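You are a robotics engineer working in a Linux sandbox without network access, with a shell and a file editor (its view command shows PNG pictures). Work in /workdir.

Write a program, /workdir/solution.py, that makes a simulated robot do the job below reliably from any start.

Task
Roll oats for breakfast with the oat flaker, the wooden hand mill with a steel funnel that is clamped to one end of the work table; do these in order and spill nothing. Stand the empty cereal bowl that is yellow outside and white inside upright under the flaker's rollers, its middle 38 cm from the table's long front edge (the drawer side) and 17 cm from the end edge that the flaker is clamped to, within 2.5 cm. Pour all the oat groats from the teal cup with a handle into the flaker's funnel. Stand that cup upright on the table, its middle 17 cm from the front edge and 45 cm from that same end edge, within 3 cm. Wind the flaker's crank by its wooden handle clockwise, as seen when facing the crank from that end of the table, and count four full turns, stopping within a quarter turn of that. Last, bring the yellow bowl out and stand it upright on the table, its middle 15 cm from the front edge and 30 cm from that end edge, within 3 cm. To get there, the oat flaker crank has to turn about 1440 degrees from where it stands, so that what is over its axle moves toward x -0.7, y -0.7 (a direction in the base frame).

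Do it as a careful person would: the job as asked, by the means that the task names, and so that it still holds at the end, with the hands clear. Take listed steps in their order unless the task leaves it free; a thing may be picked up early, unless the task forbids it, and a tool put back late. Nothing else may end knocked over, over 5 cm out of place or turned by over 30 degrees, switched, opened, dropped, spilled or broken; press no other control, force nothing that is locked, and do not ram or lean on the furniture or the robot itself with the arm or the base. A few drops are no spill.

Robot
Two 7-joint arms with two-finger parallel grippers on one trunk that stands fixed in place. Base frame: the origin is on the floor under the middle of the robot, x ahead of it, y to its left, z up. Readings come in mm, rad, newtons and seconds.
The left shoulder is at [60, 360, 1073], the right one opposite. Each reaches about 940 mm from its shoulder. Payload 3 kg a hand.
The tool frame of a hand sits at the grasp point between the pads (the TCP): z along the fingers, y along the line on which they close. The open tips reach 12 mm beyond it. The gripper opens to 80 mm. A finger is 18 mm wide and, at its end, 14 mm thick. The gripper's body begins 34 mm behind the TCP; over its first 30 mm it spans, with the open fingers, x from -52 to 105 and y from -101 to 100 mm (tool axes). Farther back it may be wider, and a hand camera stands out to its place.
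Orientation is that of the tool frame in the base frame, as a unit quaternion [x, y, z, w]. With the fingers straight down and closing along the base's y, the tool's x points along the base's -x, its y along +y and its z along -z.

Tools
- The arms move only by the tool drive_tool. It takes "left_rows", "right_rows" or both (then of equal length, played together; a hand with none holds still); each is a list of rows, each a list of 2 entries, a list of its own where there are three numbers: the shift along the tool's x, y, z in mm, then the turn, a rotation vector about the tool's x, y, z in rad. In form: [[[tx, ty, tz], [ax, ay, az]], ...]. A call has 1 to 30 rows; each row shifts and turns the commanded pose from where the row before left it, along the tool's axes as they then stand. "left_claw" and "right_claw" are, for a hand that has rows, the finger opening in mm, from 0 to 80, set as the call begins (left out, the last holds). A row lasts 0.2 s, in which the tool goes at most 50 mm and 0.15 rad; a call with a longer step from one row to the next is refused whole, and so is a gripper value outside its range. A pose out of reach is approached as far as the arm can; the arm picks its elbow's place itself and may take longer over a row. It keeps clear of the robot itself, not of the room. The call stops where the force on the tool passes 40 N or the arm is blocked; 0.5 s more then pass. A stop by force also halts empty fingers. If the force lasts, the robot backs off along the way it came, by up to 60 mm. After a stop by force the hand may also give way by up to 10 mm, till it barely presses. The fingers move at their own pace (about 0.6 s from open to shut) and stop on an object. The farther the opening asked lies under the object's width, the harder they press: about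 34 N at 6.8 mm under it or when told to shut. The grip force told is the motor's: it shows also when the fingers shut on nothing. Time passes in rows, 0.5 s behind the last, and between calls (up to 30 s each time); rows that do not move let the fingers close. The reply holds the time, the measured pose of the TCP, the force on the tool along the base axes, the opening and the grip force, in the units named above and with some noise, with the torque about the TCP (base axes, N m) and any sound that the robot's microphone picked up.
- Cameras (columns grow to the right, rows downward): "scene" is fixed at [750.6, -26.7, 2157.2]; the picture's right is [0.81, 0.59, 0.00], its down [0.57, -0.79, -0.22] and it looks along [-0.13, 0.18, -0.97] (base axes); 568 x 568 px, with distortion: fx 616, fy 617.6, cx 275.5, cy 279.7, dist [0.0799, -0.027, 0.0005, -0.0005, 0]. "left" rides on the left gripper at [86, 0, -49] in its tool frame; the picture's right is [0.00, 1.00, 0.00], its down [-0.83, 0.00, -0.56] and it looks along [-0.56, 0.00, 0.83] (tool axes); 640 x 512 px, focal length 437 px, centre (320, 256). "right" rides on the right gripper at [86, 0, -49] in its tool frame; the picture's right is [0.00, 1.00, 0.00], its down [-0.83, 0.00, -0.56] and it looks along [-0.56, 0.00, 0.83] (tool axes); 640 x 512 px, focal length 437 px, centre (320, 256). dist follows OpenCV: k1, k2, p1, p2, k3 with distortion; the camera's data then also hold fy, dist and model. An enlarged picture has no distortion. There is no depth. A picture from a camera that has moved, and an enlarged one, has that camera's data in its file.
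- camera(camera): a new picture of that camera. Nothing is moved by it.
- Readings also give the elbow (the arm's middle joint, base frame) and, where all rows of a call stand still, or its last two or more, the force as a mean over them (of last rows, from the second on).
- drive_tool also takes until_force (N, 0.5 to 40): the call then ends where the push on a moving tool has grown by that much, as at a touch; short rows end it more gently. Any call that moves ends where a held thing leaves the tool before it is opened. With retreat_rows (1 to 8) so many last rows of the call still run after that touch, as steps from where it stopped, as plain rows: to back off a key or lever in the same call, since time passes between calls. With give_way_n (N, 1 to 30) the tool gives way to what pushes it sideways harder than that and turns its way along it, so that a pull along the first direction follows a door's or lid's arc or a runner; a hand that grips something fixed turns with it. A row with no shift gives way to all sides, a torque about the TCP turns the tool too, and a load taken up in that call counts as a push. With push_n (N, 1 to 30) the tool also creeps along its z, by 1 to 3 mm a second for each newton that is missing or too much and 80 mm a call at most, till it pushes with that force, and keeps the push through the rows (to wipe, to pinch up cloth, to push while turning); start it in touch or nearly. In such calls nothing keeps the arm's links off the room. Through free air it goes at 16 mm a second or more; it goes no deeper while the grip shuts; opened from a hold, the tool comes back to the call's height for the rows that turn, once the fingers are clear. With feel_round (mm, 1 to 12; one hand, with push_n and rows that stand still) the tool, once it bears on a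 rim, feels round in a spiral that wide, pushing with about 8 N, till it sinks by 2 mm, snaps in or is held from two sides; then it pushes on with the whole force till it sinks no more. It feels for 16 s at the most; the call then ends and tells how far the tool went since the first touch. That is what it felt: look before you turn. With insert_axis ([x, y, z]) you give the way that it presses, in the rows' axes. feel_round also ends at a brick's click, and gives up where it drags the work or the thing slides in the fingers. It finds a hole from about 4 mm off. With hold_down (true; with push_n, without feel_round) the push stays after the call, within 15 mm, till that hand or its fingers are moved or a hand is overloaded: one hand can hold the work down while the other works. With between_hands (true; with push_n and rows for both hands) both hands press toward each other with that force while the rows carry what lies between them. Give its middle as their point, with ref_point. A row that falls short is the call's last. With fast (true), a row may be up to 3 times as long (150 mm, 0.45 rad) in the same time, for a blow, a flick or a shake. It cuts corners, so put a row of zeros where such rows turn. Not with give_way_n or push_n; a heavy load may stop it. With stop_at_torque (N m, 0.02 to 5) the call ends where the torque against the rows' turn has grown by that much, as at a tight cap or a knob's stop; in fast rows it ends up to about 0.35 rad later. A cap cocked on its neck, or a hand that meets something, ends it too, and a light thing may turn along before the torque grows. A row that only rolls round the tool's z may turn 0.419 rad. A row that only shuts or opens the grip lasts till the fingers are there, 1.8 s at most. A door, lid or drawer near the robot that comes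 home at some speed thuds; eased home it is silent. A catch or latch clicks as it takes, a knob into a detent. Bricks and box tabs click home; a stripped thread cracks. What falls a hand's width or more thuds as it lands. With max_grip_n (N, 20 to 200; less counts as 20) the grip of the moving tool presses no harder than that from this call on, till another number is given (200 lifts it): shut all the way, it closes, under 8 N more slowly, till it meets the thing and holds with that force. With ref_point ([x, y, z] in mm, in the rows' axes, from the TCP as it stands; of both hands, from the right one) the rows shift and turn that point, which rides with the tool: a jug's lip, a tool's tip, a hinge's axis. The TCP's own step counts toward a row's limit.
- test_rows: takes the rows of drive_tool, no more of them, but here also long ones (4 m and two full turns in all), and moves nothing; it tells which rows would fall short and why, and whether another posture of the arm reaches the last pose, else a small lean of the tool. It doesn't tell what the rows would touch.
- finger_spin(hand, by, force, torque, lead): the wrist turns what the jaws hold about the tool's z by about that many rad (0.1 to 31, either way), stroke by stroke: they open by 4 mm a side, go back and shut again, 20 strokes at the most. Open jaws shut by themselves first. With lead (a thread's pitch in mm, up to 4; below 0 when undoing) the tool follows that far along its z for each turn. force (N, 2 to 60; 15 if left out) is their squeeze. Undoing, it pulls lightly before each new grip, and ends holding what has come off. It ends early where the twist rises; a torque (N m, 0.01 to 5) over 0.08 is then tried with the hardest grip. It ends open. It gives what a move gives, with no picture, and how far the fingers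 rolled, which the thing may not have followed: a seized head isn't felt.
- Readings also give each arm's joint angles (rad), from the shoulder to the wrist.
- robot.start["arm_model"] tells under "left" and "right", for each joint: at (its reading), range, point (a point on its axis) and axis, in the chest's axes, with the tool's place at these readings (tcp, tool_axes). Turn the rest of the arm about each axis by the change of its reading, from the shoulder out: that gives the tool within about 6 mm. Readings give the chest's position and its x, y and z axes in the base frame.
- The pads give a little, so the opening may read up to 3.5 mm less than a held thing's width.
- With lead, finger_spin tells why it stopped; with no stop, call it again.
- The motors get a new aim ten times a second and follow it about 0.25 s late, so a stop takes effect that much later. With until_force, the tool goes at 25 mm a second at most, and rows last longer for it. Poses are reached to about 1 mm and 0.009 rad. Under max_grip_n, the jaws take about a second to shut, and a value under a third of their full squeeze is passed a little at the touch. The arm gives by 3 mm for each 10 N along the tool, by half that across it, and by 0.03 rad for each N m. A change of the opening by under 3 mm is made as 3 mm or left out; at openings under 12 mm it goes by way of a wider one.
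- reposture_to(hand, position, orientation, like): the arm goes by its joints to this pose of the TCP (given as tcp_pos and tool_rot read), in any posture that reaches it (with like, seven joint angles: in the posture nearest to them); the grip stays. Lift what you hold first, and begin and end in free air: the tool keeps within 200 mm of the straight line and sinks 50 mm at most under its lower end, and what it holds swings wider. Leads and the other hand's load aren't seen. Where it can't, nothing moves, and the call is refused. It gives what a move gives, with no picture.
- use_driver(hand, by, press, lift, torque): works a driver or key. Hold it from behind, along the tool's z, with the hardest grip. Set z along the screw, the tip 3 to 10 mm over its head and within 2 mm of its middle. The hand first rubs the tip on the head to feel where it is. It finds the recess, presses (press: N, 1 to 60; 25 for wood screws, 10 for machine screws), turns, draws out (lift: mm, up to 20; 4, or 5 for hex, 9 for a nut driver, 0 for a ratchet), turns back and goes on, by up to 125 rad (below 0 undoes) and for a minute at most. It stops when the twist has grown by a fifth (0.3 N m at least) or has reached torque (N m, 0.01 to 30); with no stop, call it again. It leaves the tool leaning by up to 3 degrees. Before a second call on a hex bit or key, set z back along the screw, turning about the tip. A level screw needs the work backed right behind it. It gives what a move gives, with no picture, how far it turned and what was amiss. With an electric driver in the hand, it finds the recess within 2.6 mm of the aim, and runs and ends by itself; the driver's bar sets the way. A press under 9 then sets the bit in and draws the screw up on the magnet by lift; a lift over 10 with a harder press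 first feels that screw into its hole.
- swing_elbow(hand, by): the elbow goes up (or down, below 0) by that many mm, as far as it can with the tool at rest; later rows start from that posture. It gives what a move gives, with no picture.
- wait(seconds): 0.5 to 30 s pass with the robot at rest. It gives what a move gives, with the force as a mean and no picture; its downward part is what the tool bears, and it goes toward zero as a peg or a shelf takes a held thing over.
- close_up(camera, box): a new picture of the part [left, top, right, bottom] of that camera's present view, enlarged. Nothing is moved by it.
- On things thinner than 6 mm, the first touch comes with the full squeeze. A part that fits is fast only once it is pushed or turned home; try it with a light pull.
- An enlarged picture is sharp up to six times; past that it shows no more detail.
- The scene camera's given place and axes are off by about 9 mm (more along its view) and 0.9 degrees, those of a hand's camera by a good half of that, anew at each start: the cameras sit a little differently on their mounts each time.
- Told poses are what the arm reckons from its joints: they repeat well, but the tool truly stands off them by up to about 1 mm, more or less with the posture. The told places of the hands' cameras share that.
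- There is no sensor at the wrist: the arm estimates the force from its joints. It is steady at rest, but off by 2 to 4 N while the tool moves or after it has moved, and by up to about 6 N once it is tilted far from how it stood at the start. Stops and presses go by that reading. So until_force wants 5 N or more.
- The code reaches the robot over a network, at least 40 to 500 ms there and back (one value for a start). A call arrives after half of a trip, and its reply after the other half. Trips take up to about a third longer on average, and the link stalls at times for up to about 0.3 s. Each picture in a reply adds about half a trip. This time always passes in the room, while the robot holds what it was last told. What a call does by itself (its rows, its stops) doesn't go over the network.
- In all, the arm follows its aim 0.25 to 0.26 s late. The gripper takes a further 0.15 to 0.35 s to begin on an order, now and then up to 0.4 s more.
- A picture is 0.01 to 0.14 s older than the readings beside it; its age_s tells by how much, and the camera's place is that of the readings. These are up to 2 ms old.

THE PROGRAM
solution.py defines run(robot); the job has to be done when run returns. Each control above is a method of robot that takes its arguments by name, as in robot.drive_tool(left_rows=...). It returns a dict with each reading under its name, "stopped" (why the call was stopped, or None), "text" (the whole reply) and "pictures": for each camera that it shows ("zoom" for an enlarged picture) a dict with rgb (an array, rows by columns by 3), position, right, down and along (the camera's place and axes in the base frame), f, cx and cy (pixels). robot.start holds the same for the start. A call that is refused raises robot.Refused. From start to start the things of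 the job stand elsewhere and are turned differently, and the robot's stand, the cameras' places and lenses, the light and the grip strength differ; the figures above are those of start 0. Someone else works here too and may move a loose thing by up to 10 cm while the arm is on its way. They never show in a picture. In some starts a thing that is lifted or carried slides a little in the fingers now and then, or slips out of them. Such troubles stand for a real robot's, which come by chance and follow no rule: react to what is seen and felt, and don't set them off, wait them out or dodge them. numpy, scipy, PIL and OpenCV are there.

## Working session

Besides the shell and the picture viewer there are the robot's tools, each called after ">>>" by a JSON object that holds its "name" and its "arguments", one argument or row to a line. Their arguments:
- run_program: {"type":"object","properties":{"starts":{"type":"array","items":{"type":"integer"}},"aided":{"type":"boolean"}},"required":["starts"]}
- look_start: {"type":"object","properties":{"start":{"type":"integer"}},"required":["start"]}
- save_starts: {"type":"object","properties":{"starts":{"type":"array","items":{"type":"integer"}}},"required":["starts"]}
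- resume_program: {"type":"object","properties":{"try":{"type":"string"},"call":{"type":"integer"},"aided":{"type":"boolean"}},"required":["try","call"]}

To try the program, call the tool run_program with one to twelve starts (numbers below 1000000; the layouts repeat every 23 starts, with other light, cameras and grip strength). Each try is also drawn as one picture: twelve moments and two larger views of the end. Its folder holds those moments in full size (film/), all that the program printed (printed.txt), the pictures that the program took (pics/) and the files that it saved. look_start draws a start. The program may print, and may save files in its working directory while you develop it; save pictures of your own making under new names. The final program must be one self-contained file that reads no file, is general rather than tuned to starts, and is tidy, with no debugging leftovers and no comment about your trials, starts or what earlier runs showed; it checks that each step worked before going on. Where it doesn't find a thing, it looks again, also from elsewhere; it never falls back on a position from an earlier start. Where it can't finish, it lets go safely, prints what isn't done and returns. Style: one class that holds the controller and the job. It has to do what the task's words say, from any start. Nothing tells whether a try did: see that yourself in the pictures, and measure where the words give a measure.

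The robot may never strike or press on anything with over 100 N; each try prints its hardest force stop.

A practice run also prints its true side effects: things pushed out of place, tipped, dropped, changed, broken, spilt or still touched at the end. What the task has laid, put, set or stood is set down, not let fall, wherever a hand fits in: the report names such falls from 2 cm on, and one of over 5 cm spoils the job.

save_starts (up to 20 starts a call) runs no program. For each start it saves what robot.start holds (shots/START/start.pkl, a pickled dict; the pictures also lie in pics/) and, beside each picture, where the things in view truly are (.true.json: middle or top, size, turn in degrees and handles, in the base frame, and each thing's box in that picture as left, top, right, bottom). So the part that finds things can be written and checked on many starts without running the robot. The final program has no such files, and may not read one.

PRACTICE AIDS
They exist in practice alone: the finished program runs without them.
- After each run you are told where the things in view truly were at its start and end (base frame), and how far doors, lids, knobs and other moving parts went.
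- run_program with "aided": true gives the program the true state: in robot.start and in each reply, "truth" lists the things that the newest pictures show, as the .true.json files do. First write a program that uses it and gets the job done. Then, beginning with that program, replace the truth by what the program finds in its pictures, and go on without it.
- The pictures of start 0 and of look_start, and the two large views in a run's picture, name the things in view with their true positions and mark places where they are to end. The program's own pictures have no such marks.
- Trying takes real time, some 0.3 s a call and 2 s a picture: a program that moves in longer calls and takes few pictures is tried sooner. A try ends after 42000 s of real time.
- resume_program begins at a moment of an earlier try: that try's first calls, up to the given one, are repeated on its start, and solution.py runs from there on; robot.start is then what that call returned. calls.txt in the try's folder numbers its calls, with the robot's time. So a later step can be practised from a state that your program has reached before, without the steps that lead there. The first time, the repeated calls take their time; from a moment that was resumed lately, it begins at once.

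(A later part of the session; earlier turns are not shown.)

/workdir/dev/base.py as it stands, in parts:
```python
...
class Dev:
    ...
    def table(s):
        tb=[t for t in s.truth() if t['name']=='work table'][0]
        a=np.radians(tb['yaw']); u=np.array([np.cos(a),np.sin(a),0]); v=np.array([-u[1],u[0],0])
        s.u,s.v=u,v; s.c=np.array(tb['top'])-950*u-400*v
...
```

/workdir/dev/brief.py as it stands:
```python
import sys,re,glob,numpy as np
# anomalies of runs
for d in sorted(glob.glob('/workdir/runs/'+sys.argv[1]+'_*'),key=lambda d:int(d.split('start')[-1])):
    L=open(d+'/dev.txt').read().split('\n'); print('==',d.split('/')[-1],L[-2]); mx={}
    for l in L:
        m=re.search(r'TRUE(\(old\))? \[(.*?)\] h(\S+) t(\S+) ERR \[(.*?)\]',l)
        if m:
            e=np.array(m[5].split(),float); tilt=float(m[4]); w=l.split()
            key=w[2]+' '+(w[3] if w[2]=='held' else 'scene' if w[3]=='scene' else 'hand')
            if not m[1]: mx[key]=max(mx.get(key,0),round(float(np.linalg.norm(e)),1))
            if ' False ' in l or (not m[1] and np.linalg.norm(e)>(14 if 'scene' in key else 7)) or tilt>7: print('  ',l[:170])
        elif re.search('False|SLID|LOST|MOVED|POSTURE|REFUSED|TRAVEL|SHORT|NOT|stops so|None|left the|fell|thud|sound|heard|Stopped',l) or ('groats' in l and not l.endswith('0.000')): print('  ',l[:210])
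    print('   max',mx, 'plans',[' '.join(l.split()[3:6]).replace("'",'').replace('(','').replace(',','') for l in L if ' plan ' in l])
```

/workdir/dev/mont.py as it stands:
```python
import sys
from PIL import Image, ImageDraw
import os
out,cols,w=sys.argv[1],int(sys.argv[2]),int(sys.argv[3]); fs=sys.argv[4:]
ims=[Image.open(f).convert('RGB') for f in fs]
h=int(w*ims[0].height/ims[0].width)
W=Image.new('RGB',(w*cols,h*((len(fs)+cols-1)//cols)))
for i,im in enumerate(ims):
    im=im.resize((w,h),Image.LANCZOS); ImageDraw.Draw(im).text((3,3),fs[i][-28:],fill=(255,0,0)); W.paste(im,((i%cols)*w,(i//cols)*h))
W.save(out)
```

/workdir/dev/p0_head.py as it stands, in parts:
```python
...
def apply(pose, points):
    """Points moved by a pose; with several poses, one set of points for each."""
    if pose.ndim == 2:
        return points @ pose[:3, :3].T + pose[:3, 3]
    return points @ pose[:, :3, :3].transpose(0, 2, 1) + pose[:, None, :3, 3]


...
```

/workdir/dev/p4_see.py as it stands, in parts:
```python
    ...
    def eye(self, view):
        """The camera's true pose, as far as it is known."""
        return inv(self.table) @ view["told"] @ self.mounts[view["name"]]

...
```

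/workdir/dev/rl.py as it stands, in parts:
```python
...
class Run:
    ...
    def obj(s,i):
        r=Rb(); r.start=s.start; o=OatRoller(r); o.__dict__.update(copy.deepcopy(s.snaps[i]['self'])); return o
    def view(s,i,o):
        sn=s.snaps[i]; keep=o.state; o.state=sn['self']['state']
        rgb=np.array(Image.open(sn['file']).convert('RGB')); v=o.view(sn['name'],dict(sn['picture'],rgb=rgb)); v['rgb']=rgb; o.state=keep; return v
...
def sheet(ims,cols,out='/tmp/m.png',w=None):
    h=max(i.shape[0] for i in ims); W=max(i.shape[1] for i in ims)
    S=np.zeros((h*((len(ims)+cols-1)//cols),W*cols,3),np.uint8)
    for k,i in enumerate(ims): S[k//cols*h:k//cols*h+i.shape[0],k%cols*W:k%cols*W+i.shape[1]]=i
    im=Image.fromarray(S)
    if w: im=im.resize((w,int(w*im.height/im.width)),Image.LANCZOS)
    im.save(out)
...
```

>>> {"name": "run_program", "arguments": {
  "starts": [23,24,25,26,27,28,29,30,31,32,33,34],
  "aided": true
}}

```text
start 23: the program ran to its end; ended at 613 s after 310 calls; force stops 0; side effects: none; picture: runs/013_start23/film.png
truly, at the start (base frame, mm): cereal bowl middle [597.0, 35.0, 930.0], turned 152.0 degrees; work table top [1365.0, -332.0, 900.0], turned -45.0 degrees; groat scoop middle [715.0, -176.0, 935.0], turned -135.0 degrees; oat flaker hopper middle [749.0, 283.0, 1171.0], turned -135.0 degrees; oat flaker crank middle [652.0, 379.0, 1014.0], turned to 0.0 degrees (shut 0.0, open 360.0)
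truly, at the end (base frame, mm): cereal bowl middle [731.0, -51.0, 930.0], turned 146.0 degrees; groat scoop middle [855.0, -148.0, 935.0], turned 133.0 degrees; oat flaker hopper middle [749.0, 283.0, 1171.0], turned -135.0 degrees; oat flaker crank middle [653.0, 381.0, 1014.0], turned to 1442.3 degrees (shut 0.0, open 360.0)
truly, parts that move: oat flaker crank turns from 0 (shut) to 360 (open) degrees: 0 at the start, 0 to 1442.3 on the way, 1442.3 at the end; left work table drawer slides from 0 (shut) to 429 (open) mm: 0 at the start, 0 to 0 on the way, 0 at the end
Done: the oats are rolled, and the cup and the bowl stand at their places.

start 24: the program ran to its end; ended at 460 s after 229 calls; force stops 0; side effects: none; picture: runs/013_start24/film.png
truly, at the start (base frame, mm): cereal bowl middle [422.0, -84.0, 930.0], turned 42.0 degrees; work table top [1188.0, -438.0, 900.0], turned -45.0 degrees; groat scoop middle [521.0, -164.0, 935.0], turned -135.0 degrees; oat flaker hopper middle [573.0, 177.0, 1171.0], turned -135.0 degrees; oat flaker crank middle [475.0, 273.0, 1014.0], turned to 0.0 degrees (shut 0.0, open 360.0)
truly, at the end (base frame, mm): cereal bowl middle [551.0, -155.0, 930.0], turned -44.0 degrees; groat scoop middle [678.0, -232.0, 935.0], turned -104.0 degrees; oat flaker hopper middle [573.0, 177.0, 1171.0], turned -135.0 degrees; oat flaker crank middle [476.0, 274.0, 1014.0], turned to 1440.9 degrees (shut 0.0, open 360.0)
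truly, parts that move: oat flaker crank turns from 0 (shut) to 360 (open) degrees: 0 at the start, 0 to 1440.9 on the way, 1440.9 at the end; left work table drawer slides from 0 (shut) to 429 (open) mm: 0 at the start, 0 to 0 on the way, 0 at the end
Done: the oats are rolled, and the cup and the bowl stand at their places.

start 25: the program ran to its end; ended at 579 s after 260 calls; force stops 1, the hardest at 40 N; side effects: none; picture: runs/013_start25/film.png
truly, at the start (base frame, mm): cereal bowl middle [491.0, 18.0, 930.0], turned 115.0 degrees; work table top [1259.0, -438.0, 900.0], turned -45.0 degrees; groat scoop middle [674.0, -358.0, 935.0], turned -135.0 degrees; oat flaker hopper middle [643.0, 177.0, 1171.0], turned -135.0 degrees; oat flaker crank middle [546.0, 273.0, 1014.0], turned to 0.0 degrees (shut 0.0, open 360.0)
truly, at the end (base frame, mm): cereal bowl middle [618.0, -154.0, 930.0], turned 96.0 degrees; work table top [1259.0, -438.0, 900.0], turned -45.0 degrees; groat scoop middle [749.0, -240.0, 935.0], turned -127.0 degrees; oat flaker hopper middle [643.0, 177.0, 1171.0], turned -135.0 degrees; oat flaker crank middle [546.0, 273.0, 1014.0], turned to 1440.3 degrees (shut 0.0, open 360.0)
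truly, parts that move: oat flaker crank turns from 0 (shut) to 360 (open) degrees: 0 at the start, 0 to 1440.3 on the way, 1440.3 at the end; left work table drawer slides from 0 (shut) to 429 (open) mm: 0 at the start, 0 to 0 on the way, 0 at the end
Done: the oats are rolled, and the cup and the bowl stand at their places.

start 26: the program ran to its end; ended at 535 s after 254 calls; force stops 0; side effects: something was spilt; picture: runs/013_start26/film.png
truly, at the start (base frame, mm): cereal bowl middle [415.0, -46.0, 930.0], turned -126.0 degrees; work table top [1188.0, -509.0, 900.0], turned -45.0 degrees; groat scoop middle [473.0, -222.0, 935.0], turned -135.0 degrees; oat flaker hopper middle [573.0, 106.0, 1171.0], turned -135.0 degrees; oat flaker crank middle [475.0, 202.0, 1014.0], turned to 0.0 degrees (shut 0.0, open 360.0)
truly, at the end (base frame, mm): cereal bowl middle [547.0, -226.0, 930.0], turned 178.0 degrees; groat scoop middle [682.0, -314.0, 935.0], turned -147.0 degrees; oat flaker hopper middle [573.0, 106.0, 1171.0], turned -135.0 degrees; oat flaker crank middle [476.0, 203.0, 1014.0], turned to 1441.2 degrees (shut 0.0, open 360.0)
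truly, parts that move: oat flaker crank turns from 0 (shut) to 360 (open) degrees: 0 at the start, 0 to 1441.2 on the way, 1441.2 at the end; left work table drawer slides from 0 (shut) to 429 (open) mm: 0 at the start, 0 to 0 on the way, 0 at the end
Done: the oats are rolled, and the cup and the bowl stand at their places.

start 27: the program ran to its end; ended at 508 s after 276 calls; force stops 0; side effects: spilled 4 ml or g; something was spilt; picture: runs/013_start27/film.png
truly, at the start (base frame, mm): cereal bowl middle [680.0, -88.0, 930.0], turned 132.0 degrees; work table top [1400.0, -509.0, 900.0], turned -45.0 degrees; groat scoop middle [845.0, -359.0, 935.0], turned -135.0 degrees; oat flaker hopper middle [785.0, 106.0, 1171.0], turned -135.0 degrees; oat flaker crank middle [687.0, 202.0, 1014.0], turned to 0.0 degrees (shut 0.0, open 360.0)
truly, at the end (base frame, mm): cereal bowl middle [761.0, -224.0, 930.0], turned 104.0 degrees; groat scoop middle [899.0, -320.0, 935.0], turned 175.0 degrees; oat flaker hopper middle [785.0, 106.0, 1171.0], turned -135.0 degrees; oat flaker crank middle [687.0, 202.0, 1014.0], turned to 1440.1 degrees (shut 0.0, open 360.0)
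truly, parts that move: oat flaker crank turns from 0 (shut) to 360 (open) degrees: 0 at the start, 0 to 1440.1 on the way, 1440.1 at the end; left work table drawer slides from 0 (shut) to 429 (open) mm: 0 at the start, 0 to 0 on the way, 0 at the end
Done: the oats are rolled, and the cup and the bowl stand at their places.

start 28: the program ran to its end; ended at 561 s after 254 calls; force stops 0; side effects: none; picture: runs/013_start28/film.png
truly, at the start (base frame, mm): cereal bowl middle [515.0, -126.0, 930.0], turned -24.0 degrees; work table top [1188.0, -509.0, 900.0], turned -45.0 degrees; groat scoop middle [685.0, -322.0, 935.0], turned -135.0 degrees; oat flaker hopper middle [573.0, 106.0, 1171.0], turned -135.0 degrees; oat flaker crank middle [475.0, 202.0, 1014.0], turned to 0.0 degrees (shut 0.0, open 360.0)
truly, at the end (base frame, mm): cereal bowl middle [551.0, -226.0, 930.0], turned -45.0 degrees; work table top [1188.0, -509.0, 900.0], turned -45.0 degrees; groat scoop middle [681.0, -310.0, 935.0], turned -127.0 degrees; oat flaker hopper middle [573.0, 106.0, 1171.0], turned -135.0 degrees; oat flaker crank middle [476.0, 203.0, 1014.0], turned to 1441.0 degrees (shut 0.0, open 360.0)
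truly, parts that move: oat flaker crank turns from 0 (shut) to 360 (open) degrees: 0 at the start, 0 to 1441 on the way, 1441 at the end; left work table drawer slides from 0 (shut) to 429 (open) mm: 0 at the start, 0 to 0 on the way, 0 at the end
Done: the oats are rolled, and the cup and the bowl stand at their places.

start 29: the program ran to its end; ended at 436 s after 230 calls; force stops 0; side effects: none; picture: runs/013_start29/film.png
truly, at the start (base frame, mm): cereal bowl middle [631.0, -146.0, 930.0], turned -45.0 degrees; work table top [1329.0, -509.0, 900.0], turned -45.0 degrees; groat scoop middle [763.0, -307.0, 935.0], turned -135.0 degrees; oat flaker hopper middle [714.0, 106.0, 1171.0], turned -135.0 degrees; oat flaker crank middle [616.0, 202.0, 1014.0], turned to 0.0 degrees (shut 0.0, open 360.0)
truly, at the end (base frame, mm): cereal bowl middle [695.0, -226.0, 930.0], turned -49.0 degrees; groat scoop middle [823.0, -307.0, 935.0], turned -146.0 degrees; oat flaker hopper middle [714.0, 106.0, 1171.0], turned -135.0 degrees; oat flaker crank middle [617.0, 203.0, 1014.0], turned to 1440.6 degrees (shut 0.0, open 360.0)
truly, parts that move: oat flaker crank turns from 0 (shut) to 360 (open) degrees: 0 at the start, 0 to 1440.6 on the way, 1440.6 at the end; left work table drawer slides from 0 (shut) to 429 (open) mm: 0 at the start, 0 to 0 on the way, 0 at the end
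Done: the oats are rolled, and the cup and the bowl stand at their places.

start 30: the program ran to its end; ended at 390 s after 230 calls; force stops 0; side effects: none; picture: runs/013_start30/film.png
truly, at the start (base frame, mm): cereal bowl middle [535.0, -119.0, 930.0], turned 131.0 degrees; work table top [1188.0, -438.0, 900.0], turned -45.0 degrees; groat scoop middle [771.0, -329.0, 935.0], turned -135.0 degrees; oat flaker hopper middle [573.0, 177.0, 1171.0], turned -135.0 degrees; oat flaker crank middle [475.0, 273.0, 1014.0], turned to 0.0 degrees (shut 0.0, open 360.0)
truly, at the end (base frame, mm): cereal bowl middle [551.0, -156.0, 930.0], turned 100.0 degrees; groat scoop middle [676.0, -236.0, 935.0], turned -105.0 degrees; oat flaker hopper middle [573.0, 177.0, 1171.0], turned -135.0 degrees; oat flaker crank middle [475.0, 274.0, 1014.0], turned to 1440.7 degrees (shut 0.0, open 360.0)
truly, parts that move: oat flaker crank turns from 0 (shut) to 360 (open) degrees: 0 at the start, 0 to 1440.7 on the way, 1440.7 at the end; left work table drawer slides from 0 (shut) to 429 (open) mm: 0 at the start, 0 to 0 on the way, 0 at the end
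Done: the oats are rolled, and the cup and the bowl stand at their places.

start 31: the program ran to its end; ended at 436 s after 230 calls; force stops 0; side effects: none; picture: runs/013_start31/film.png
truly, at the start (base frame, mm): cereal bowl middle [433.0, -36.0, 930.0], turned -60.0 degrees; work table top [1188.0, -438.0, 900.0], turned -45.0 degrees; groat scoop middle [586.0, -131.0, 935.0], turned -135.0 degrees; oat flaker hopper middle [573.0, 177.0, 1171.0], turned -135.0 degrees; oat flaker crank middle [475.0, 273.0, 1014.0], turned to 0.0 degrees (shut 0.0, open 360.0)
truly, at the end (base frame, mm): cereal bowl middle [548.0, -152.0, 930.0], turned -83.0 degrees; groat scoop middle [678.0, -237.0, 935.0], turned -105.0 degrees; oat flaker hopper middle [573.0, 177.0, 1171.0], turned -135.0 degrees; oat flaker crank middle [476.0, 274.0, 1014.0], turned to 1441.4 degrees (shut 0.0, open 360.0)
truly, parts that move: oat flaker crank turns from 0 (shut) to 360 (open) degrees: 0 at the start, 0 to 1441.4 on the way, 1441.4 at the end; left work table drawer slides from 0 (shut) to 429 (open) mm: 0 at the start, 0 to 0 on the way, 0 at the end
Done: the oats are rolled, and the cup and the bowl stand at their places.

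start 32: the program ran to its end; ended at 400 s after 230 calls; force stops 0; side effects: none; picture: runs/013_start32/film.png
truly, at the start (base frame, mm): cereal bowl middle [377.0, -23.0, 930.0], turned -135.0 degrees; work table top [1188.0, -438.0, 900.0], turned -45.0 degrees; groat scoop middle [587.0, -70.0, 935.0], turned -135.0 degrees; oat flaker hopper middle [573.0, 177.0, 1171.0], turned -135.0 degrees; oat flaker crank middle [475.0, 273.0, 1014.0], turned to 0.0 degrees (shut 0.0, open 360.0)
truly, at the end (base frame, mm): cereal bowl middle [548.0, -156.0, 930.0], turned 179.0 degrees; groat scoop middle [678.0, -239.0, 935.0], turned -107.0 degrees; oat flaker hopper middle [573.0, 177.0, 1171.0], turned -135.0 degrees; oat flaker crank middle [476.0, 274.0, 1014.0], turned to 1441.9 degrees (shut 0.0, open 360.0)
truly, parts that move: oat flaker crank turns from 0 (shut) to 360 (open) degrees: 0 at the start, 0 to 1441.9 on the way, 1441.9 at the end; left work table drawer slides from 0 (shut) to 429 (open) mm: 0 at the start, 0 to 0 on the way, 0 at the end
Done: the oats are rolled, and the cup and the bowl stand at their places.

start 33: the program ran to its end; ended at 550 s after 275 calls; force stops 0; side effects: none; picture: runs/013_start33/film.png
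truly, at the start (base frame, mm): cereal bowl middle [610.0, -144.0, 930.0], turned -58.0 degrees; work table top [1400.0, -509.0, 900.0], turned -45.0 degrees; groat scoop middle [956.0, -377.0, 935.0], turned -135.0 degrees; oat flaker hopper middle [785.0, 106.0, 1171.0], turned -135.0 degrees; oat flaker crank middle [687.0, 202.0, 1014.0], turned to 0.0 degrees (shut 0.0, open 360.0)
truly, at the end (base frame, mm): cereal bowl middle [763.0, -227.0, 930.0], turned -55.0 degrees; groat scoop middle [896.0, -320.0, 935.0], turned 176.0 degrees; oat flaker hopper middle [785.0, 106.0, 1171.0], turned -135.0 degrees; oat flaker crank middle [688.0, 203.0, 1014.0], turned to 1441.0 degrees (shut 0.0, open 360.0)
truly, parts that move: oat flaker crank turns from 0 (shut) to 360 (open) degrees: 0 at the start, 0 to 1441 on the way, 1441 at the end; left work table drawer slides from 0 (shut) to 429 (open) mm: 0 at the start, 0 to 0 on the way, 0 at the end
Done: the oats are rolled, and the cup and the bowl stand at their places.

start 34: the program ran to its end; ended at 449 s after 250 calls; force stops 0; side effects: none; picture: runs/013_start34/film.png
truly, at the start (base frame, mm): cereal bowl middle [505.0, -85.0, 930.0], turned 26.0 degrees; work table top [1259.0, -509.0, 900.0], turned -45.0 degrees; groat scoop middle [751.0, -162.0, 935.0], turned -135.0 degrees; oat flaker hopper middle [643.0, 106.0, 1171.0], turned -135.0 degrees; oat flaker crank middle [546.0, 202.0, 1014.0], turned to 0.0 degrees (shut 0.0, open 360.0)
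truly, at the end (base frame, mm): cereal bowl middle [624.0, -227.0, 930.0], turned -8.0 degrees; work table top [1259.0, -509.0, 900.0], turned -45.0 degrees; groat scoop middle [751.0, -313.0, 935.0], turned -163.0 degrees; oat flaker hopper middle [643.0, 106.0, 1171.0], turned -135.0 degrees; oat flaker crank middle [547.0, 203.0, 1014.0], turned to 1441.3 degrees (shut 0.0, open 360.0)
truly, parts that move: oat flaker crank turns from 0 (shut) to 360 (open) degrees: 0 at the start, 0 to 1441.3 on the way, 1441.3 at the end; left work table drawer slides from 0 (shut) to 429 (open) mm: 0 at the start, 0 to 0 on the way, 0 at the end
Done: the oats are rolled, and the cup and the bowl stand at their places.
```

```bash
cd /workdir; python dev/brief.py 013 | cut -c1-260
```

```text
== 013_start23 #310 t610 end 1619s real
   #81 t154 held cup lifted w68.0 (296.0,193.9,34.7 h30 t0.2)  TRUE [307.9 193.5  47. ] h30 t4 ERR [ 8.7 12.2 21.8]
   #82 t154 slide 10.0 SLID
   #83 t154 held cup slide w68.0 (296.0,193.9,34.7 h30 t0.2)  TRUE [307.9 193.5  47. ] h30 t4 ERR [ 8.7 12.2 21.8]
   #85 t162 held cup carried w68.0 (299.5,194.6,35.4 h30 t0.1)  TRUE [311.5 194.2  47. ] h30 t4 ERR [ 8.6 12.2 22.4]
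   #88 t168 release z22.9 SLID
   #107 t202 held cup lifted w68.8 (289.6,181.2,35.4 h32 t0.2)  TRUE [296.6 175.1  35. ] h27 t1 ERR [13.  18.8 34.5]
   #108 t202 slide 8.5 SLID
   #109 t202 held cup slide w68.8 (289.6,181.2,35.4 h32 t0.2)  TRUE [295.9 174.4  35. ] h27 t0 ERR [13.7 19.5 34.5]
      #110 t209.5 drive_tool stopped in row 1 (left hand): the held thing left the tool; the commanded pose is now the measured one
   #110 t210 MOVE SHORT set_down left [-10.3 -13.8   0.1] [-2.0, 0.1, -1.2] w 0.0
   #110 t210 LOST cup (286.9,175.7,92.5 h69 t110.1)
   max {'sight scene': 3.3, 'sight hand': 4.7, 'held bowl': 4.8, 'held cup': 41.9} plans ['transfer right 1.2', 'transfer right 1.23', 'pour left 11.17', 'transfer right 2.57', 'pour left 4.03', 'pour left 3.97', 'pour left 4.06', 'wind left 3.55', 'transfer r
== 013_start24 #229 t456 end 1210s real
   max {'sight scene': 6.7, 'sight hand': 3.6, 'held bowl': 3.5, 'held cup': 5.3} plans ['transfer right 2.91', 'pour right 3.09', 'wind left 6.68', 'transfer right 0.67']
== 013_start25 #260 t574 end 1478s real
   #25 t44 sight right bowl False 0.30 (115.5,202.0,0.0 h0 t0.0)  TRUE [166.5 187.9  30. ] h-21 t0 ERR [-51.   13.8  -0.7]
      #193 t437.8 drive_tool stops so far: 1, the hardest at 40 N | stopped in row 9 (left hand): the force on the tool passed its limit at 40 N (the readings are from after the stop); the commanded pose is now th
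   #193 t438 MOVE SHORT stroke left [ 0.9 22.  -1.6] [-0.3, -4.7, -25.7] w 26.9
      #194 t440.9 drive_tool stops so far: 1, the hardest at 40 N
   #194 t441 stroke False 1247.2 27.2 off [ 0.9 22.  -1.6] F [  3.1  -3.5 -25.7] w 26.9 bowl 0.85 (165.4,373.1,0.0
      #195 t442.7 drive_tool stops so far: 1, the hardest at 40 N
      #196 t444.9 drive_tool stops so far: 1, the hardest at 40 N
      #197 t446.5 reposture_to stops so far: 1, the hardest at 40 N
      #198 t448.5 reposture_to stops so far: 1, the hardest at 40 N
      #199 t450.4 reposture_to stops so far: 1, the hardest at 40 N
      #200 t452.5 reposture_to stops so far: 1, the hardest at 40 N
      #201 t454.5 reposture_to stops so far: 1, the hardest at 40 N
      #202 t456.0 reposture_to stops so far: 1, the hardest at 40 N
      #204 t458.3 reposture_to stops so far: 1, the hardest at 40 N
      #205 t460.5 reposture_to stops so far: 1, the hardest at 40 N
      #206 t462.6 reposture_to stops so far: 1, the hardest at 40 N
      #208 t467.0 drive_tool stops so far: 1, the hardest at 40 N
      #209 t469.4 reposture_to stops so far: 1, the hardest at 40 N
      #210 reposture_to REFUSED it found no way there; nothing moved
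   #210 t469 POSTURE left [-0.56, -0.32, 0.16, 1.9, 0.85, 2.08, -0.27] [-0.94, -0.05, 0.38, 2.09, 1.72, 2.17, 0.05] [-0.56, -0.32, 0.16, 1.9, 0.85, 2.08, -0.27]
   #210 t469 TRAVEL left False 0.59 wind
      #211 t472.3 reposture_to stops so far: 1, the hardest at 40 N
      #213 t476.8 drive_tool stops so far: 1, the hardest at 40 N
      #214 t479.0 reposture_to stops so far: 1, the hardest at 40 N
      #215 t481.2 reposture_to stops so far: 1, the hardest at 40 N
      #217 t484.6 drive_tool stops so far: 1, the hardest at 40 N
      #218 t486.9 drive_tool stops so far: 1, the hardest at 40 N
      #219 t489.8 drive_tool stops so far: 1, the hardest at 40 N
      #220 t492.4 drive_tool stops so far: 1, the hardest at 40 N
      #222 t496.2 drive_tool stops so far: 1, the hardest at 40 N
      #223 t498.5 drive_tool stops so far: 1, the hardest at 40 N
      #224 t501.3 drive_tool stops so far: 1, the hardest at 40 N
      #225 t503.9 drive_tool stops so far: 1, the hardest at 40 N
      #227 t507.7 drive_tool stops so far: 1, the hardest at 40 N
      #228 t509.9 drive_tool stops so far: 1, the hardest at 40 N
      #229 t512.9 drive_tool stops so far: 1, the hardest at 40 N
      #230 t515.5 drive_tool stops so far: 1, the hardest at 40 N
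      #231 t517.4 drive_tool stops so far: 1, the hardest at 40 N
      #232 t519.6 drive_tool stops so far: 1, the hardest at 40 N
      #233 t522.5 reposture_to stops so far: 1, the hardest at 40 N
      #234 t524.4 reposture_to stops so far: 1, the hardest at 40 N
      #235 t527.1 reposture_to stops so far: 1, the hardest at 40 N
      #236 t529.5 reposture_to stops so far: 1, the hardest at 40 N
      #238 t532.6 reposture_to stops so far: 1, the hardest at 40 N
      #241 t539.9 drive_tool stops so far: 1, the hardest at 40 N
      #242 t542.8 reposture_to stops so far: 1, the hardest at 40 N
      #243 t545.0 reposture_to stops so far: 1, the hardest at 40 N
      #245 t548.7 drive_tool stops so far: 1, the hardest at 40 N
      #247 t552.6 drive_tool stops so far: 1, the hardest at 40 N
      #248 t554.8 drive_tool stops so far: 1, the hardest at 40 N
      #249 t556.7 drive_tool stops so far: 1, the hardest at 40 N
      #251 t561.3 drive_tool stops so far: 1, the hardest at 40 N
      #253 t565.7 drive_tool stops so far: 1, the hardest at 40 N | stopped in row 13 (right hand): the force on the tool changed by as much as was asked; the commanded pose now lies on the row's line, as far alon
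      #254 t568.0 drive_tool stops so far: 1, the hardest at 40 N
      #255 t570.2 drive_tool stops so far: 1, the hardest at 40 N
      #257 t573.8 reposture_to stops so far: 1, the hardest at 40 N
   max {'sight scene': 4.9, 'sight hand': 52.8, 'held bowl': 6.3, 'held cup': 2.4} plans ['transfer right 1.81', 'transfer right 0.66', 'pour right 3.16', 'wind left 3.91', 'wind left 3.66', 'wind left 3.76', 'transfer right 0.96']
== 013_start26 #254 t531 end 1356s real
   #29 t47 held bowl lifted w4.4 (78.2,181.2,32.9 h-0 t0.7)  TRUE [ 79.6 184.3  56. ] h94 t8 ERR [-2.6 -4.2  5.9]
   #31 t51 held bowl carried w4.4 (170.2,380.1,34.8 h-60 t0.1)  TRUE [173.6 378.8  57. ] h34 t7 ERR [-5.   0.4  6.8]
      #82 reposture_to REFUSED it found no way there; nothing moved
   #82 t167 POSTURE right [1.5, 0.34, -0.1, 1.67, -1.4, 1.51, -2.93] [1.52, 0.61, -0.14, 1.73, -1.39, 1.43, -2.61] [1.5, 0.34, -0.1, 1.67, -1.4, 1.51, -2.93]
   #82 t167 TRAVEL right False 0.32 wind
      #92 reposture_to REFUSED it found no way there; nothing moved
   #92 t190 POSTURE right [0.87, 0.43, 0.68, 1.54, -1.49, 1.72, -3.22] [0.91, 0.67, 0.61, 1.67, -1.58, 1.67, -2.89] [0.87, 0.43, 0.68, 1.54, -1.49, 1.72, -3.22]
   #92 t190 TRAVEL right False 0.33 wind
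   max {'sight scene': 7.4, 'sight hand': 6.4, 'held bowl': 8.4, 'held cup': 3.8} plans ['transfer right 2.54', 'pour right 3.16', 'wind right 6.0', 'wind right 6.15', 'wind right 6.93', 'transfer right 0.59']
== 013_start27 #276 t505 end 1338s real
   max {'sight scene': 3.0, 'sight hand': 3.6, 'held bowl': 5.2, 'held cup': 2.7} plans ['transfer right 1.93', 'pour right 6.21', 'transfer right 3.34', 'pour left 5.01', 'transfer right 0.24', 'wind left 3.54', 'transfer right 0.91']
== 013_start28 #254 t557 end 1394s real
      #82 reposture_to REFUSED it found no way there; nothing moved
   #82 t179 POSTURE right [1.51, 0.34, -0.11, 1.66, -1.4, 1.51, -2.93] [1.52, 0.61, -0.14, 1.73, -1.39, 1.43, -2.61] [1.51, 0.34, -0.11, 1.66, -1.4, 1.51, -2.93]
   #82 t179 TRAVEL right False 0.32 wind
      #92 reposture_to REFUSED it found no way there; nothing moved
   #92 t202 POSTURE right [0.87, 0.44, 0.69, 1.53, -1.5, 1.72, -3.22] [0.91, 0.67, 0.61, 1.67, -1.58, 1.67, -2.89] [0.87, 0.44, 0.69, 1.53, -1.5, 1.72, -3.22]
   #92 t202 TRAVEL right False 0.33 wind
   #223 t500 MOVE SHORT withdraw right [6.3 4.5 5.3] [1.3, 3.1, 2.3] w 50.4
   max {'sight scene': 7.2, 'sight hand': 4.4, 'held bowl': 5.9, 'held cup': 4.0} plans ['transfer right 0.61', 'pour right 4.07', 'wind right 6.0', 'wind right 6.17', 'wind right 6.94', 'transfer right 0.99']
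== 013_start29 #230 t433 end 1162s real
      #9 reposture_to REFUSED it found no way there; nothing moved
   #9 t9 POSTURE left [0.58, -0.34, 0.12, 1.4, 0.04, 2.08, 0.72] [-0.08, 0.2, 0.01, 1.16, 0.88, 1.68, 1.27] [0.58, -0.34, 0.12, 1.4, 0.04, 2.08, 0.72]
   #9 t9 TRAVEL left False 0.84 look_at
   max {'sight scene': 5.6, 'sight hand': 5.0, 'held bowl': 4.9, 'held cup': 3.9} plans ['transfer right 0.74', 'pour right 3.65', 'wind left 3.77', 'transfer right 0.68']
== 013_start30 #230 t387 end 1059s real
   max {'sight scene': 7.2, 'sight hand': 5.4, 'held bowl': 2.3, 'held cup': 4.1} plans ['transfer right 0.62', 'pour right 3.27', 'wind left 6.82', 'transfer right 0.67']
== 013_start31 #230 t433 end 1179s real
   max {'sight scene': 7.8, 'sight hand': 5.3, 'held bowl': 4.7, 'held cup': 3.3} plans ['transfer right 1.13', 'pour right 3.13', 'wind left 6.53', 'transfer right 0.67']
== 013_start32 #230 t398 end 1087s real
   #29 t38 held bowl lifted w4.3 (83.6,118.3,33.7 h0 t0.6)  TRUE [ 81.  113.6  58. ] h96 t6 ERR [3.3 3.9 5.5]
   #31 t42 held bowl carried w4.3 (170.1,379.7,34.0 h-60 t0.5)  TRUE [165.8 379.5  59. ] h36 t5 ERR [ 5.8 -0.9  4.7]
   max {'sight scene': 7.2, 'sight hand': 3.4, 'held bowl': 7.5, 'held cup': 3.1} plans ['transfer right 2.12', 'pour right 3.26', 'wind left 6.47', 'transfer right 1.3']
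== 013_start33 #275 t547 end 1420s real
   max {'sight scene': 5.5, 'sight hand': 3.3, 'held bowl': 1.7, 'held cup': 2.4} plans ['transfer right 0.72', 'pour right 6.7', 'transfer right 3.24', 'pour left 4.57', 'transfer right 0.24', 'wind left 3.53', 'transfer right 0.74']
== 013_start34 #250 t447 end 1239s real
   max {'sight scene': 5.6, 'sight hand': 5.5, 'held bowl': 3.6, 'held cup': 3.6} plans ['transfer right 0.97', 'pour right 6.3', 'transfer right 3.2', 'pour right 3.31', 'wind left 4.25', 'transfer right 0.59']
```

View /workdir/runs/013_start27/film.png

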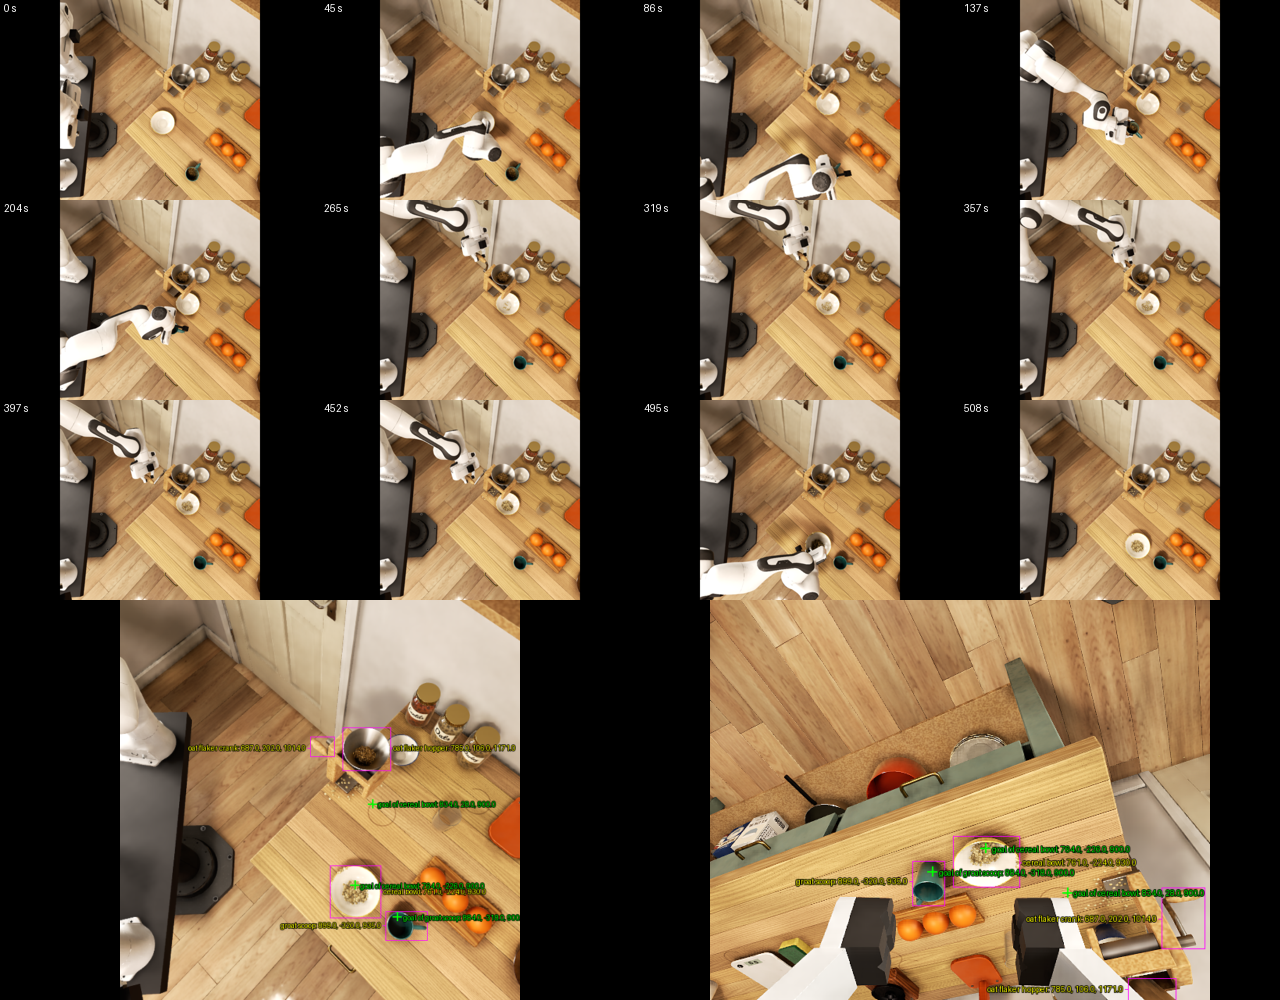

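```bash
cd /workdir; cat > /tmp/a.py <<'E'
exec(open('/workdir/dev/rl.py').read())
for name in ('013_start26','013_start27'):
    R=Run(name)
    print(name,[(i,sn['file'].split('/')[-1][:-4],[b for b in sn['by'] if b not in('view','<module>')][0]) for i,sn in enumerate(R.snaps) if i>10 and (sn['name']!='scene') ])
E
python /tmp/a.py; ls runs/013_start27/film; grep -v '^   #' runs/013_start26/dev.txt | sed -n '5,45p' | cut -c1-150
```

```text
013_start26 [(12, '028_right', 'take'), (13, '030_right', 'take'), (16, '042_right', 'lower'), (19, '051_right', 'take'), (20, '054_right', 'take'), (21, '058_right', 'rim_steps'), (23, '061_right', 'rim_steps'), (25, '066_right', 'rim_steps'), (27, '075_right', 'tip_out'), (29, '084_right', 'lower'), (31, '089_left', 'look_at'), (59, '254_left', 'look_at'), (62, '261_right', 'take'), (63, '263_right', 'take'), (66, '273_right', 'lower')]
013_start27 [(12, '032_right', 'take'), (13, '034_right', 'take'), (16, '046_right', 'lower'), (19, '058_right', 'take'), (20, '060_right', 'take'), (23, '073_right', 'lower'), (25, '083_left', 'take'), (26, '086_left', 'take'), (27, '089_left', 'rim_steps'), (29, '093_left', 'rim_steps'), (31, '097_left', 'rim_steps'), (33, '105_left', 'tip_out'), (35, '113_left', 'lower'), (37, '122_right', 'take'), (38, '125_right', 'take'), (41, '135_right', 'lower'), (43, '142_left', 'look_at'), (69, '274_left', 'look_at'), (72, '281_right', 'take'), (73, '283_right', 'take'), (76, '293_right', 'lower')]
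00_0s.png
01_45s.png
02_86s.png
03_137s.png
04_204s.png
05_265s.png
06_319s.png
07_357s.png
08_397s.png
09_452s.png
10_495s.png
11_508s.png
#18 t26 adjust 6 {'table': 0.86, 'flaker': 0.86, 'hand': 0.95} [ 232.2 -120.9  899.2] -44.80 [ 80.  398.5   0. ] TABLE ERR [-0.3 -1.4 -0.8] 0.20 FLAKE
#20 t30 sight scene bowl True 0.85 (77.0,181.5,0.0 h0 t0.0)  TRUE [ 76.  180.8  30. ] h99 t0 ERR [ 0.1 -0.4 -1. ]
#20 t30 sight scene cup True 0.93 (240.5,76.0,0.0 h90 t0.0)  TRUE [241.5  97.4  35. ] h90 t0 ERR [-1.6  1.6 -0.8]
#20 t30 plan transfer ('right', 2.54, '(170.0,380.0,0.0 h-60 t0.0)') 3s
#23 t37 sight right bowl True 0.93 (77.5,181.5,0.0 h0 t0.0)  TRUE [ 76.  180.8  30. ] h99 t0 ERR [ 0.6 -0.4 -1. ]
#25 t40 sight right bowl True 0.92 (77.0,181.0,0.0 h0 t0.0)  TRUE [ 76.  180.8  30. ] h99 t0 ERR [ 0.1 -0.9 -1. ]
#27 t45 grasp right bowl True 4.8 22.4 [-0.4, -0.9, 5.3]
#29 t47 held bowl lifted w4.4 (78.2,181.2,32.9 h-0 t0.7)  TRUE [ 79.6 184.3  56. ] h94 t8 ERR [-2.6 -4.2  5.9]
#31 t51 held bowl carried w4.4 (170.2,380.1,34.8 h-60 t0.1)  TRUE [173.6 378.8  57. ] h34 t7 ERR [-5.   0.4  6.8]
#31 t51 lower w4.4
#32 t56 move short lower right [ 0.3 -0.  21.9] [1.6, -2.3, 0.5] w 4.2
#32 t56 release z2.7 
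#35 t60 sight right bowl True 0.96 (173.5,379.0,0.0 h-60 t0.0)  TRUE [172.9 379.5  30. ] h36 t0 ERR [-1.  -1.3 -1. ]
#37 t63 sight scene bowl True 0.82 (173.5,373.0,0.0 h0 t0.0)  TRUE [172.9 379.5  30. ] h36 t0 ERR [-1.  -7.3 -1. ]
#37 t63 sight scene cup True 0.94 (240.0,76.0,0.0 h90 t0.0)  TRUE [241.5  97.4  35. ] h90 t0 ERR [-2.1  1.6 -0.8]
#38 t63 sight scene bowl True 0.82 (173.5,373.0,0.0 h0 t0.0)  TRUE [172.9 379.5  30. ] h36 t0 ERR [-1.  -7.3 -1. ]
#38 t63 sight scene cup True 0.94 (240.0,76.0,0.0 h90 t0.0)  TRUE [241.5  97.4  35. ] h90 t0 ERR [-2.1  1.6 -0.8]
#38 t63 plan pour ('right', 3.16, '(448.3,160.2,0.0 h80 t0.0)') 4s
#42 t76 sight right cup True 0.93 (241.0,77.0,0.0 h94 t0.0)  TRUE [241.5  97.4  35. ] h90 t0 ERR [-2.8  2.5 -0.8]
#44 t79 sight right cup True 0.99 (240.0,76.0,0.0 h92 t0.0)  TRUE [241.5  97.4  35. ] h90 t0 ERR [-2.9  1.5 -0.8]
#46 t84 grasp right cup True 67.8 23.2 [-0.1, -4.4, -1.3]
#49 t87 held cup lifted w67.8 (240.0,75.6,34.8 h92 t0.1)  TRUE [240.1  95.9  70. ] h90 t0 ERR [-1.5  2.6 -1. ]
#50 t87 slide 0.0 
#51 t87 held cup slide w67.8 (240.0,75.6,34.8 h92 t0.1)  TRUE [240.1  95.9  70. ] h90 t0 ERR [-1.5  2.6 -1. ]
#54 t95 slide 0.2 
#55 t95 held cup slide w67.8 (97.7,356.9,328.1 h77 t0.3)  TRUE [102.2 375.3 364. ] h75 t0 ERR [-0.8  3.3 -1.6]
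#61 t116 groats 0.000
#62 t122 tip_out True
#64 t128 held cup carried w67.8 (449.8,160.5,35.7 h80 t0.3)  TRUE [453.6 180.8  71. ] h78 t0 ERR [-0.8  3.1 -1.1]
#64 t128 lower w67.8
#65 t133 move short lower right [ 1.6  0.2 20.3] [0.8, -2.9, -1.4] w 67.8
#65 t133 release z0.3 
#68 t137 sight right cup True 1.00 (450.5,162.8,0.0 h82 t0.0)  TRUE [454.3 180.1  35. ] h78 t0 ERR [-1.5  6.2 -0.8]
#71 t142 sight scene bowl True 0.86 (174.5,377.5,0.0 h0 t0.0)  TRUE [172.9 379.5  30. ] h36 t0 ERR [ 0.  -2.8 -1. ]
#71 t142 sight scene cup True 1.00 (448.0,158.5,0.0 h82 t0.0)  TRUE [454.3 180.1  35. ] h78 t0 ERR [-4.   1.8 -0.8]
#73 t146 crank seen left 3.0 0.89 0.0
#75 t149 sight scene bowl True 0.86 (174.5,377.5,0.0 h0 t0.0)  TRUE [172.9 379.5  30. ] h36 t0 ERR [ 0.  -2.8 -1. ]
#75 t149 sight scene cup True 1.00 (448.0,158.5,0.0 h82 t0.0)  TRUE [454.3 180.1  35. ] h78 t0 ERR [-4.   1.8 -0.8]
#75 t149 plan wind ('right', 6.0, array([75., 35.])) 2s
#82 t167 POSTURE right [1.5, 0.34, -0.1, 1.67, -1.4, 1.51, -2.93] [1.52, 0.61, -0.14, 1.73, -1.39, 1.43, -2.61] [1.5, 0.34, -0.1, 1.67, -1.4, 1.51, -2
#82 t167 TRAVEL right False 0.32 wind
```

```bash
cd /workdir; P=runs/013_start27/pics; Q=runs/013_start26/pics; python dev/mont.py /tmp/m.png 3 640 $P/105_left.png $P/281_right.png $P/274_left.png $Q/075_right.png $Q/261_right.png $Q/254_left.png
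```

```text
(no output)
```

View /tmp/m.png

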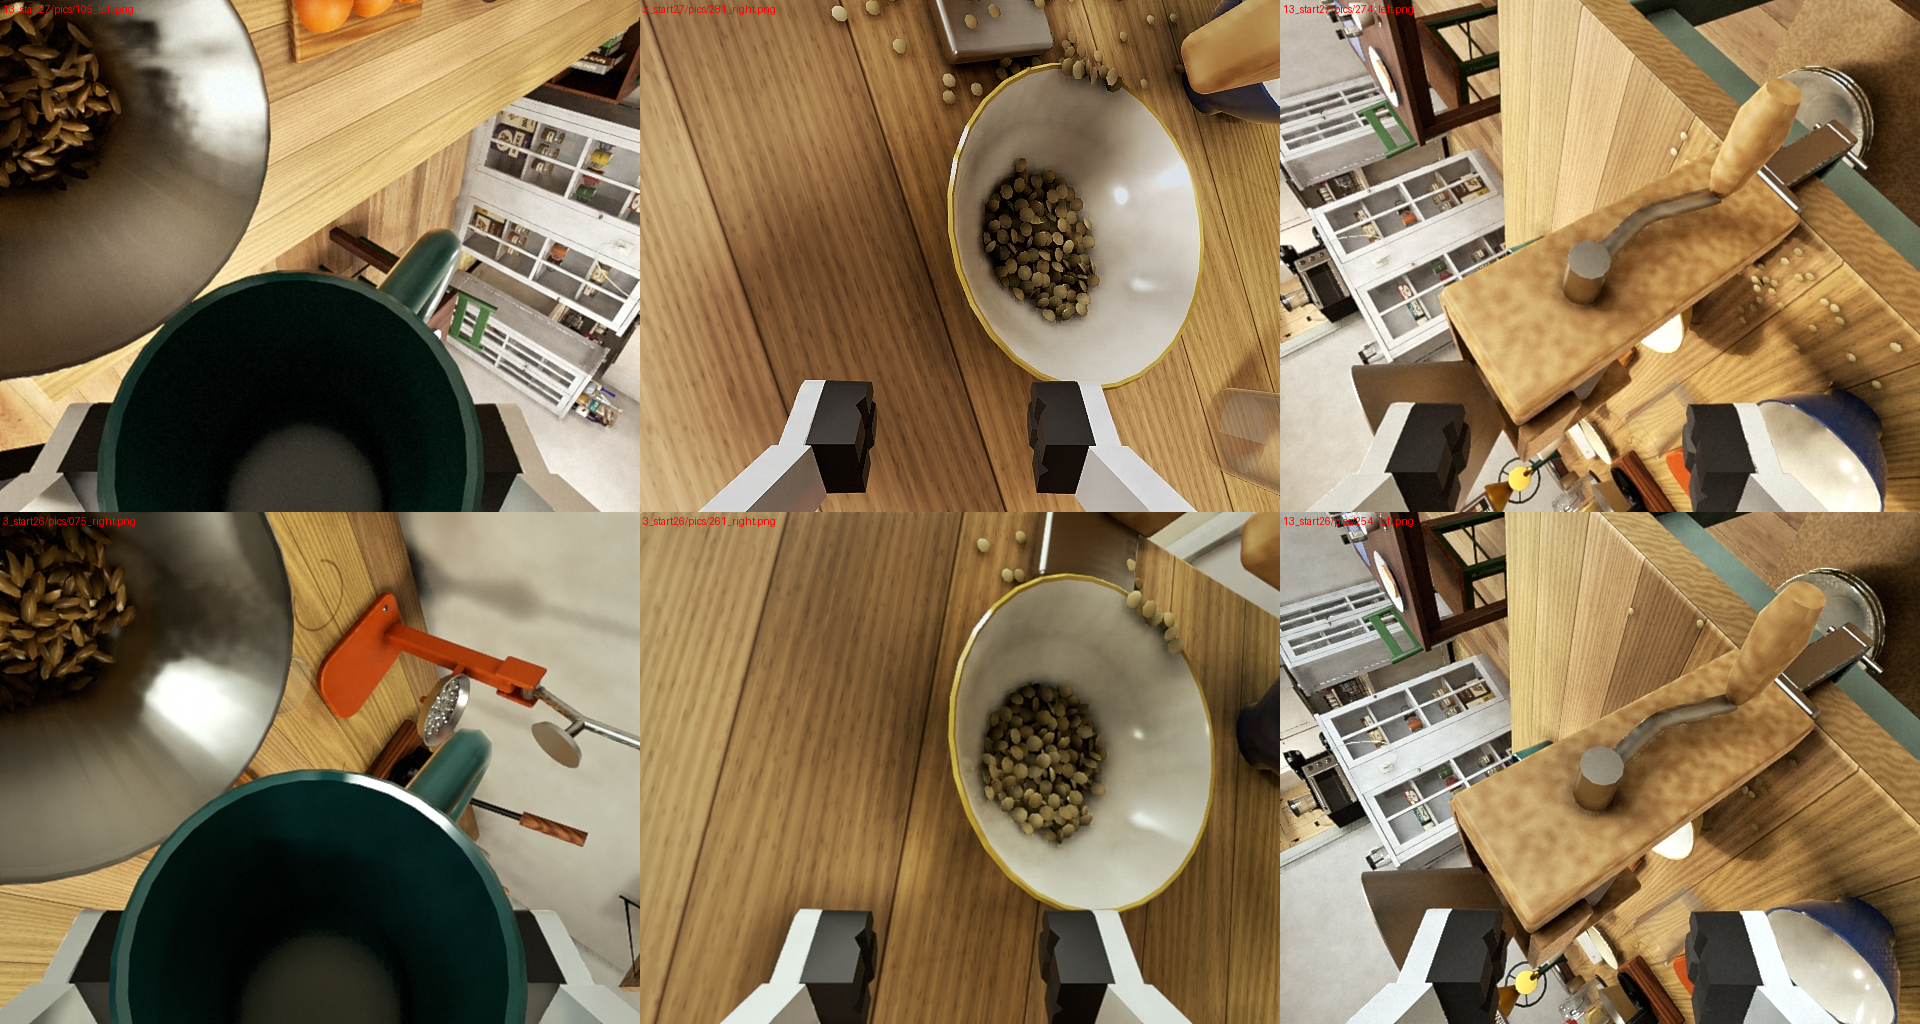

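```bash
cd /workdir; cat > /tmp/a.py <<'E'
exec(open('/workdir/dev/rl.py').read())
def back(R,o,v,px,z):
    E=inv(R.T)@o.table@o.eye(v); d=E[:3,:3]@np.r_[(np.array(px)-v['centre'])/v['focal'],1]; return E[:3,3]+d*(z-E[2,3])/d[2]
for name,i,pts in (('013_start27',72,[(430,68),(445,72),(472,80)]),('013_start26',62,[(494,86),(515,102),(534,132)])):
    R=Run(name); o=R.obj(i); v=R.view(i,o)
    print(name,[back(R,o,v,p,60) for p in pts])
ims=[]
for d in sorted(glob.glob('/workdir/runs/013_*')):
    R=Run(d); i=[i for i,sn in enumerate(R.snaps) if 'take' in sn['by']][-2]; o=R.obj(i); v=R.view(i,o)
    c=apply(inv(R.T),np.array(R.snaps[i]['truth']['cereal bowl']['centre'],float)); print(d[-7:],c)
    im=v['rgb'][:400,160:].copy(); cv2.putText(im,'%s %.0f,%.0f'%(d[-2:],c[0],c[1]),(5,390),0,0.9,(255,0,0),2); ims.append(im)
sheet(ims,4)
E
python /tmp/a.py
```

```text
013_start27 [array([106.6, 387.8,  60. ]), array([109.3, 395.8,  60. ]), array([114.8, 410.9,  60. ])]
013_start26 [array([102.8, 386.4,  60. ]), array([105.2, 400.3,  60. ]), array([115.3, 414.3,  60. ])]
start23 [170.8 377.4  30. ]
start24 [168.6 379.5  30. ]
start25 [166.5 377.4  30. ]
start26 [172.9 379.5  30. ]
start27 [175.  378.8  30. ]
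start28 [164.4 379.5  30. ]
start29 [170.1 379.5  30. ]
start30 [169.4 378.8  30. ]
start31 [169.4 380.2  30. ]
start32 [165.8 380.9  30. ]
start33 [170.1 379.5  30. ]
start34 [170.8 380.2  30. ]
```

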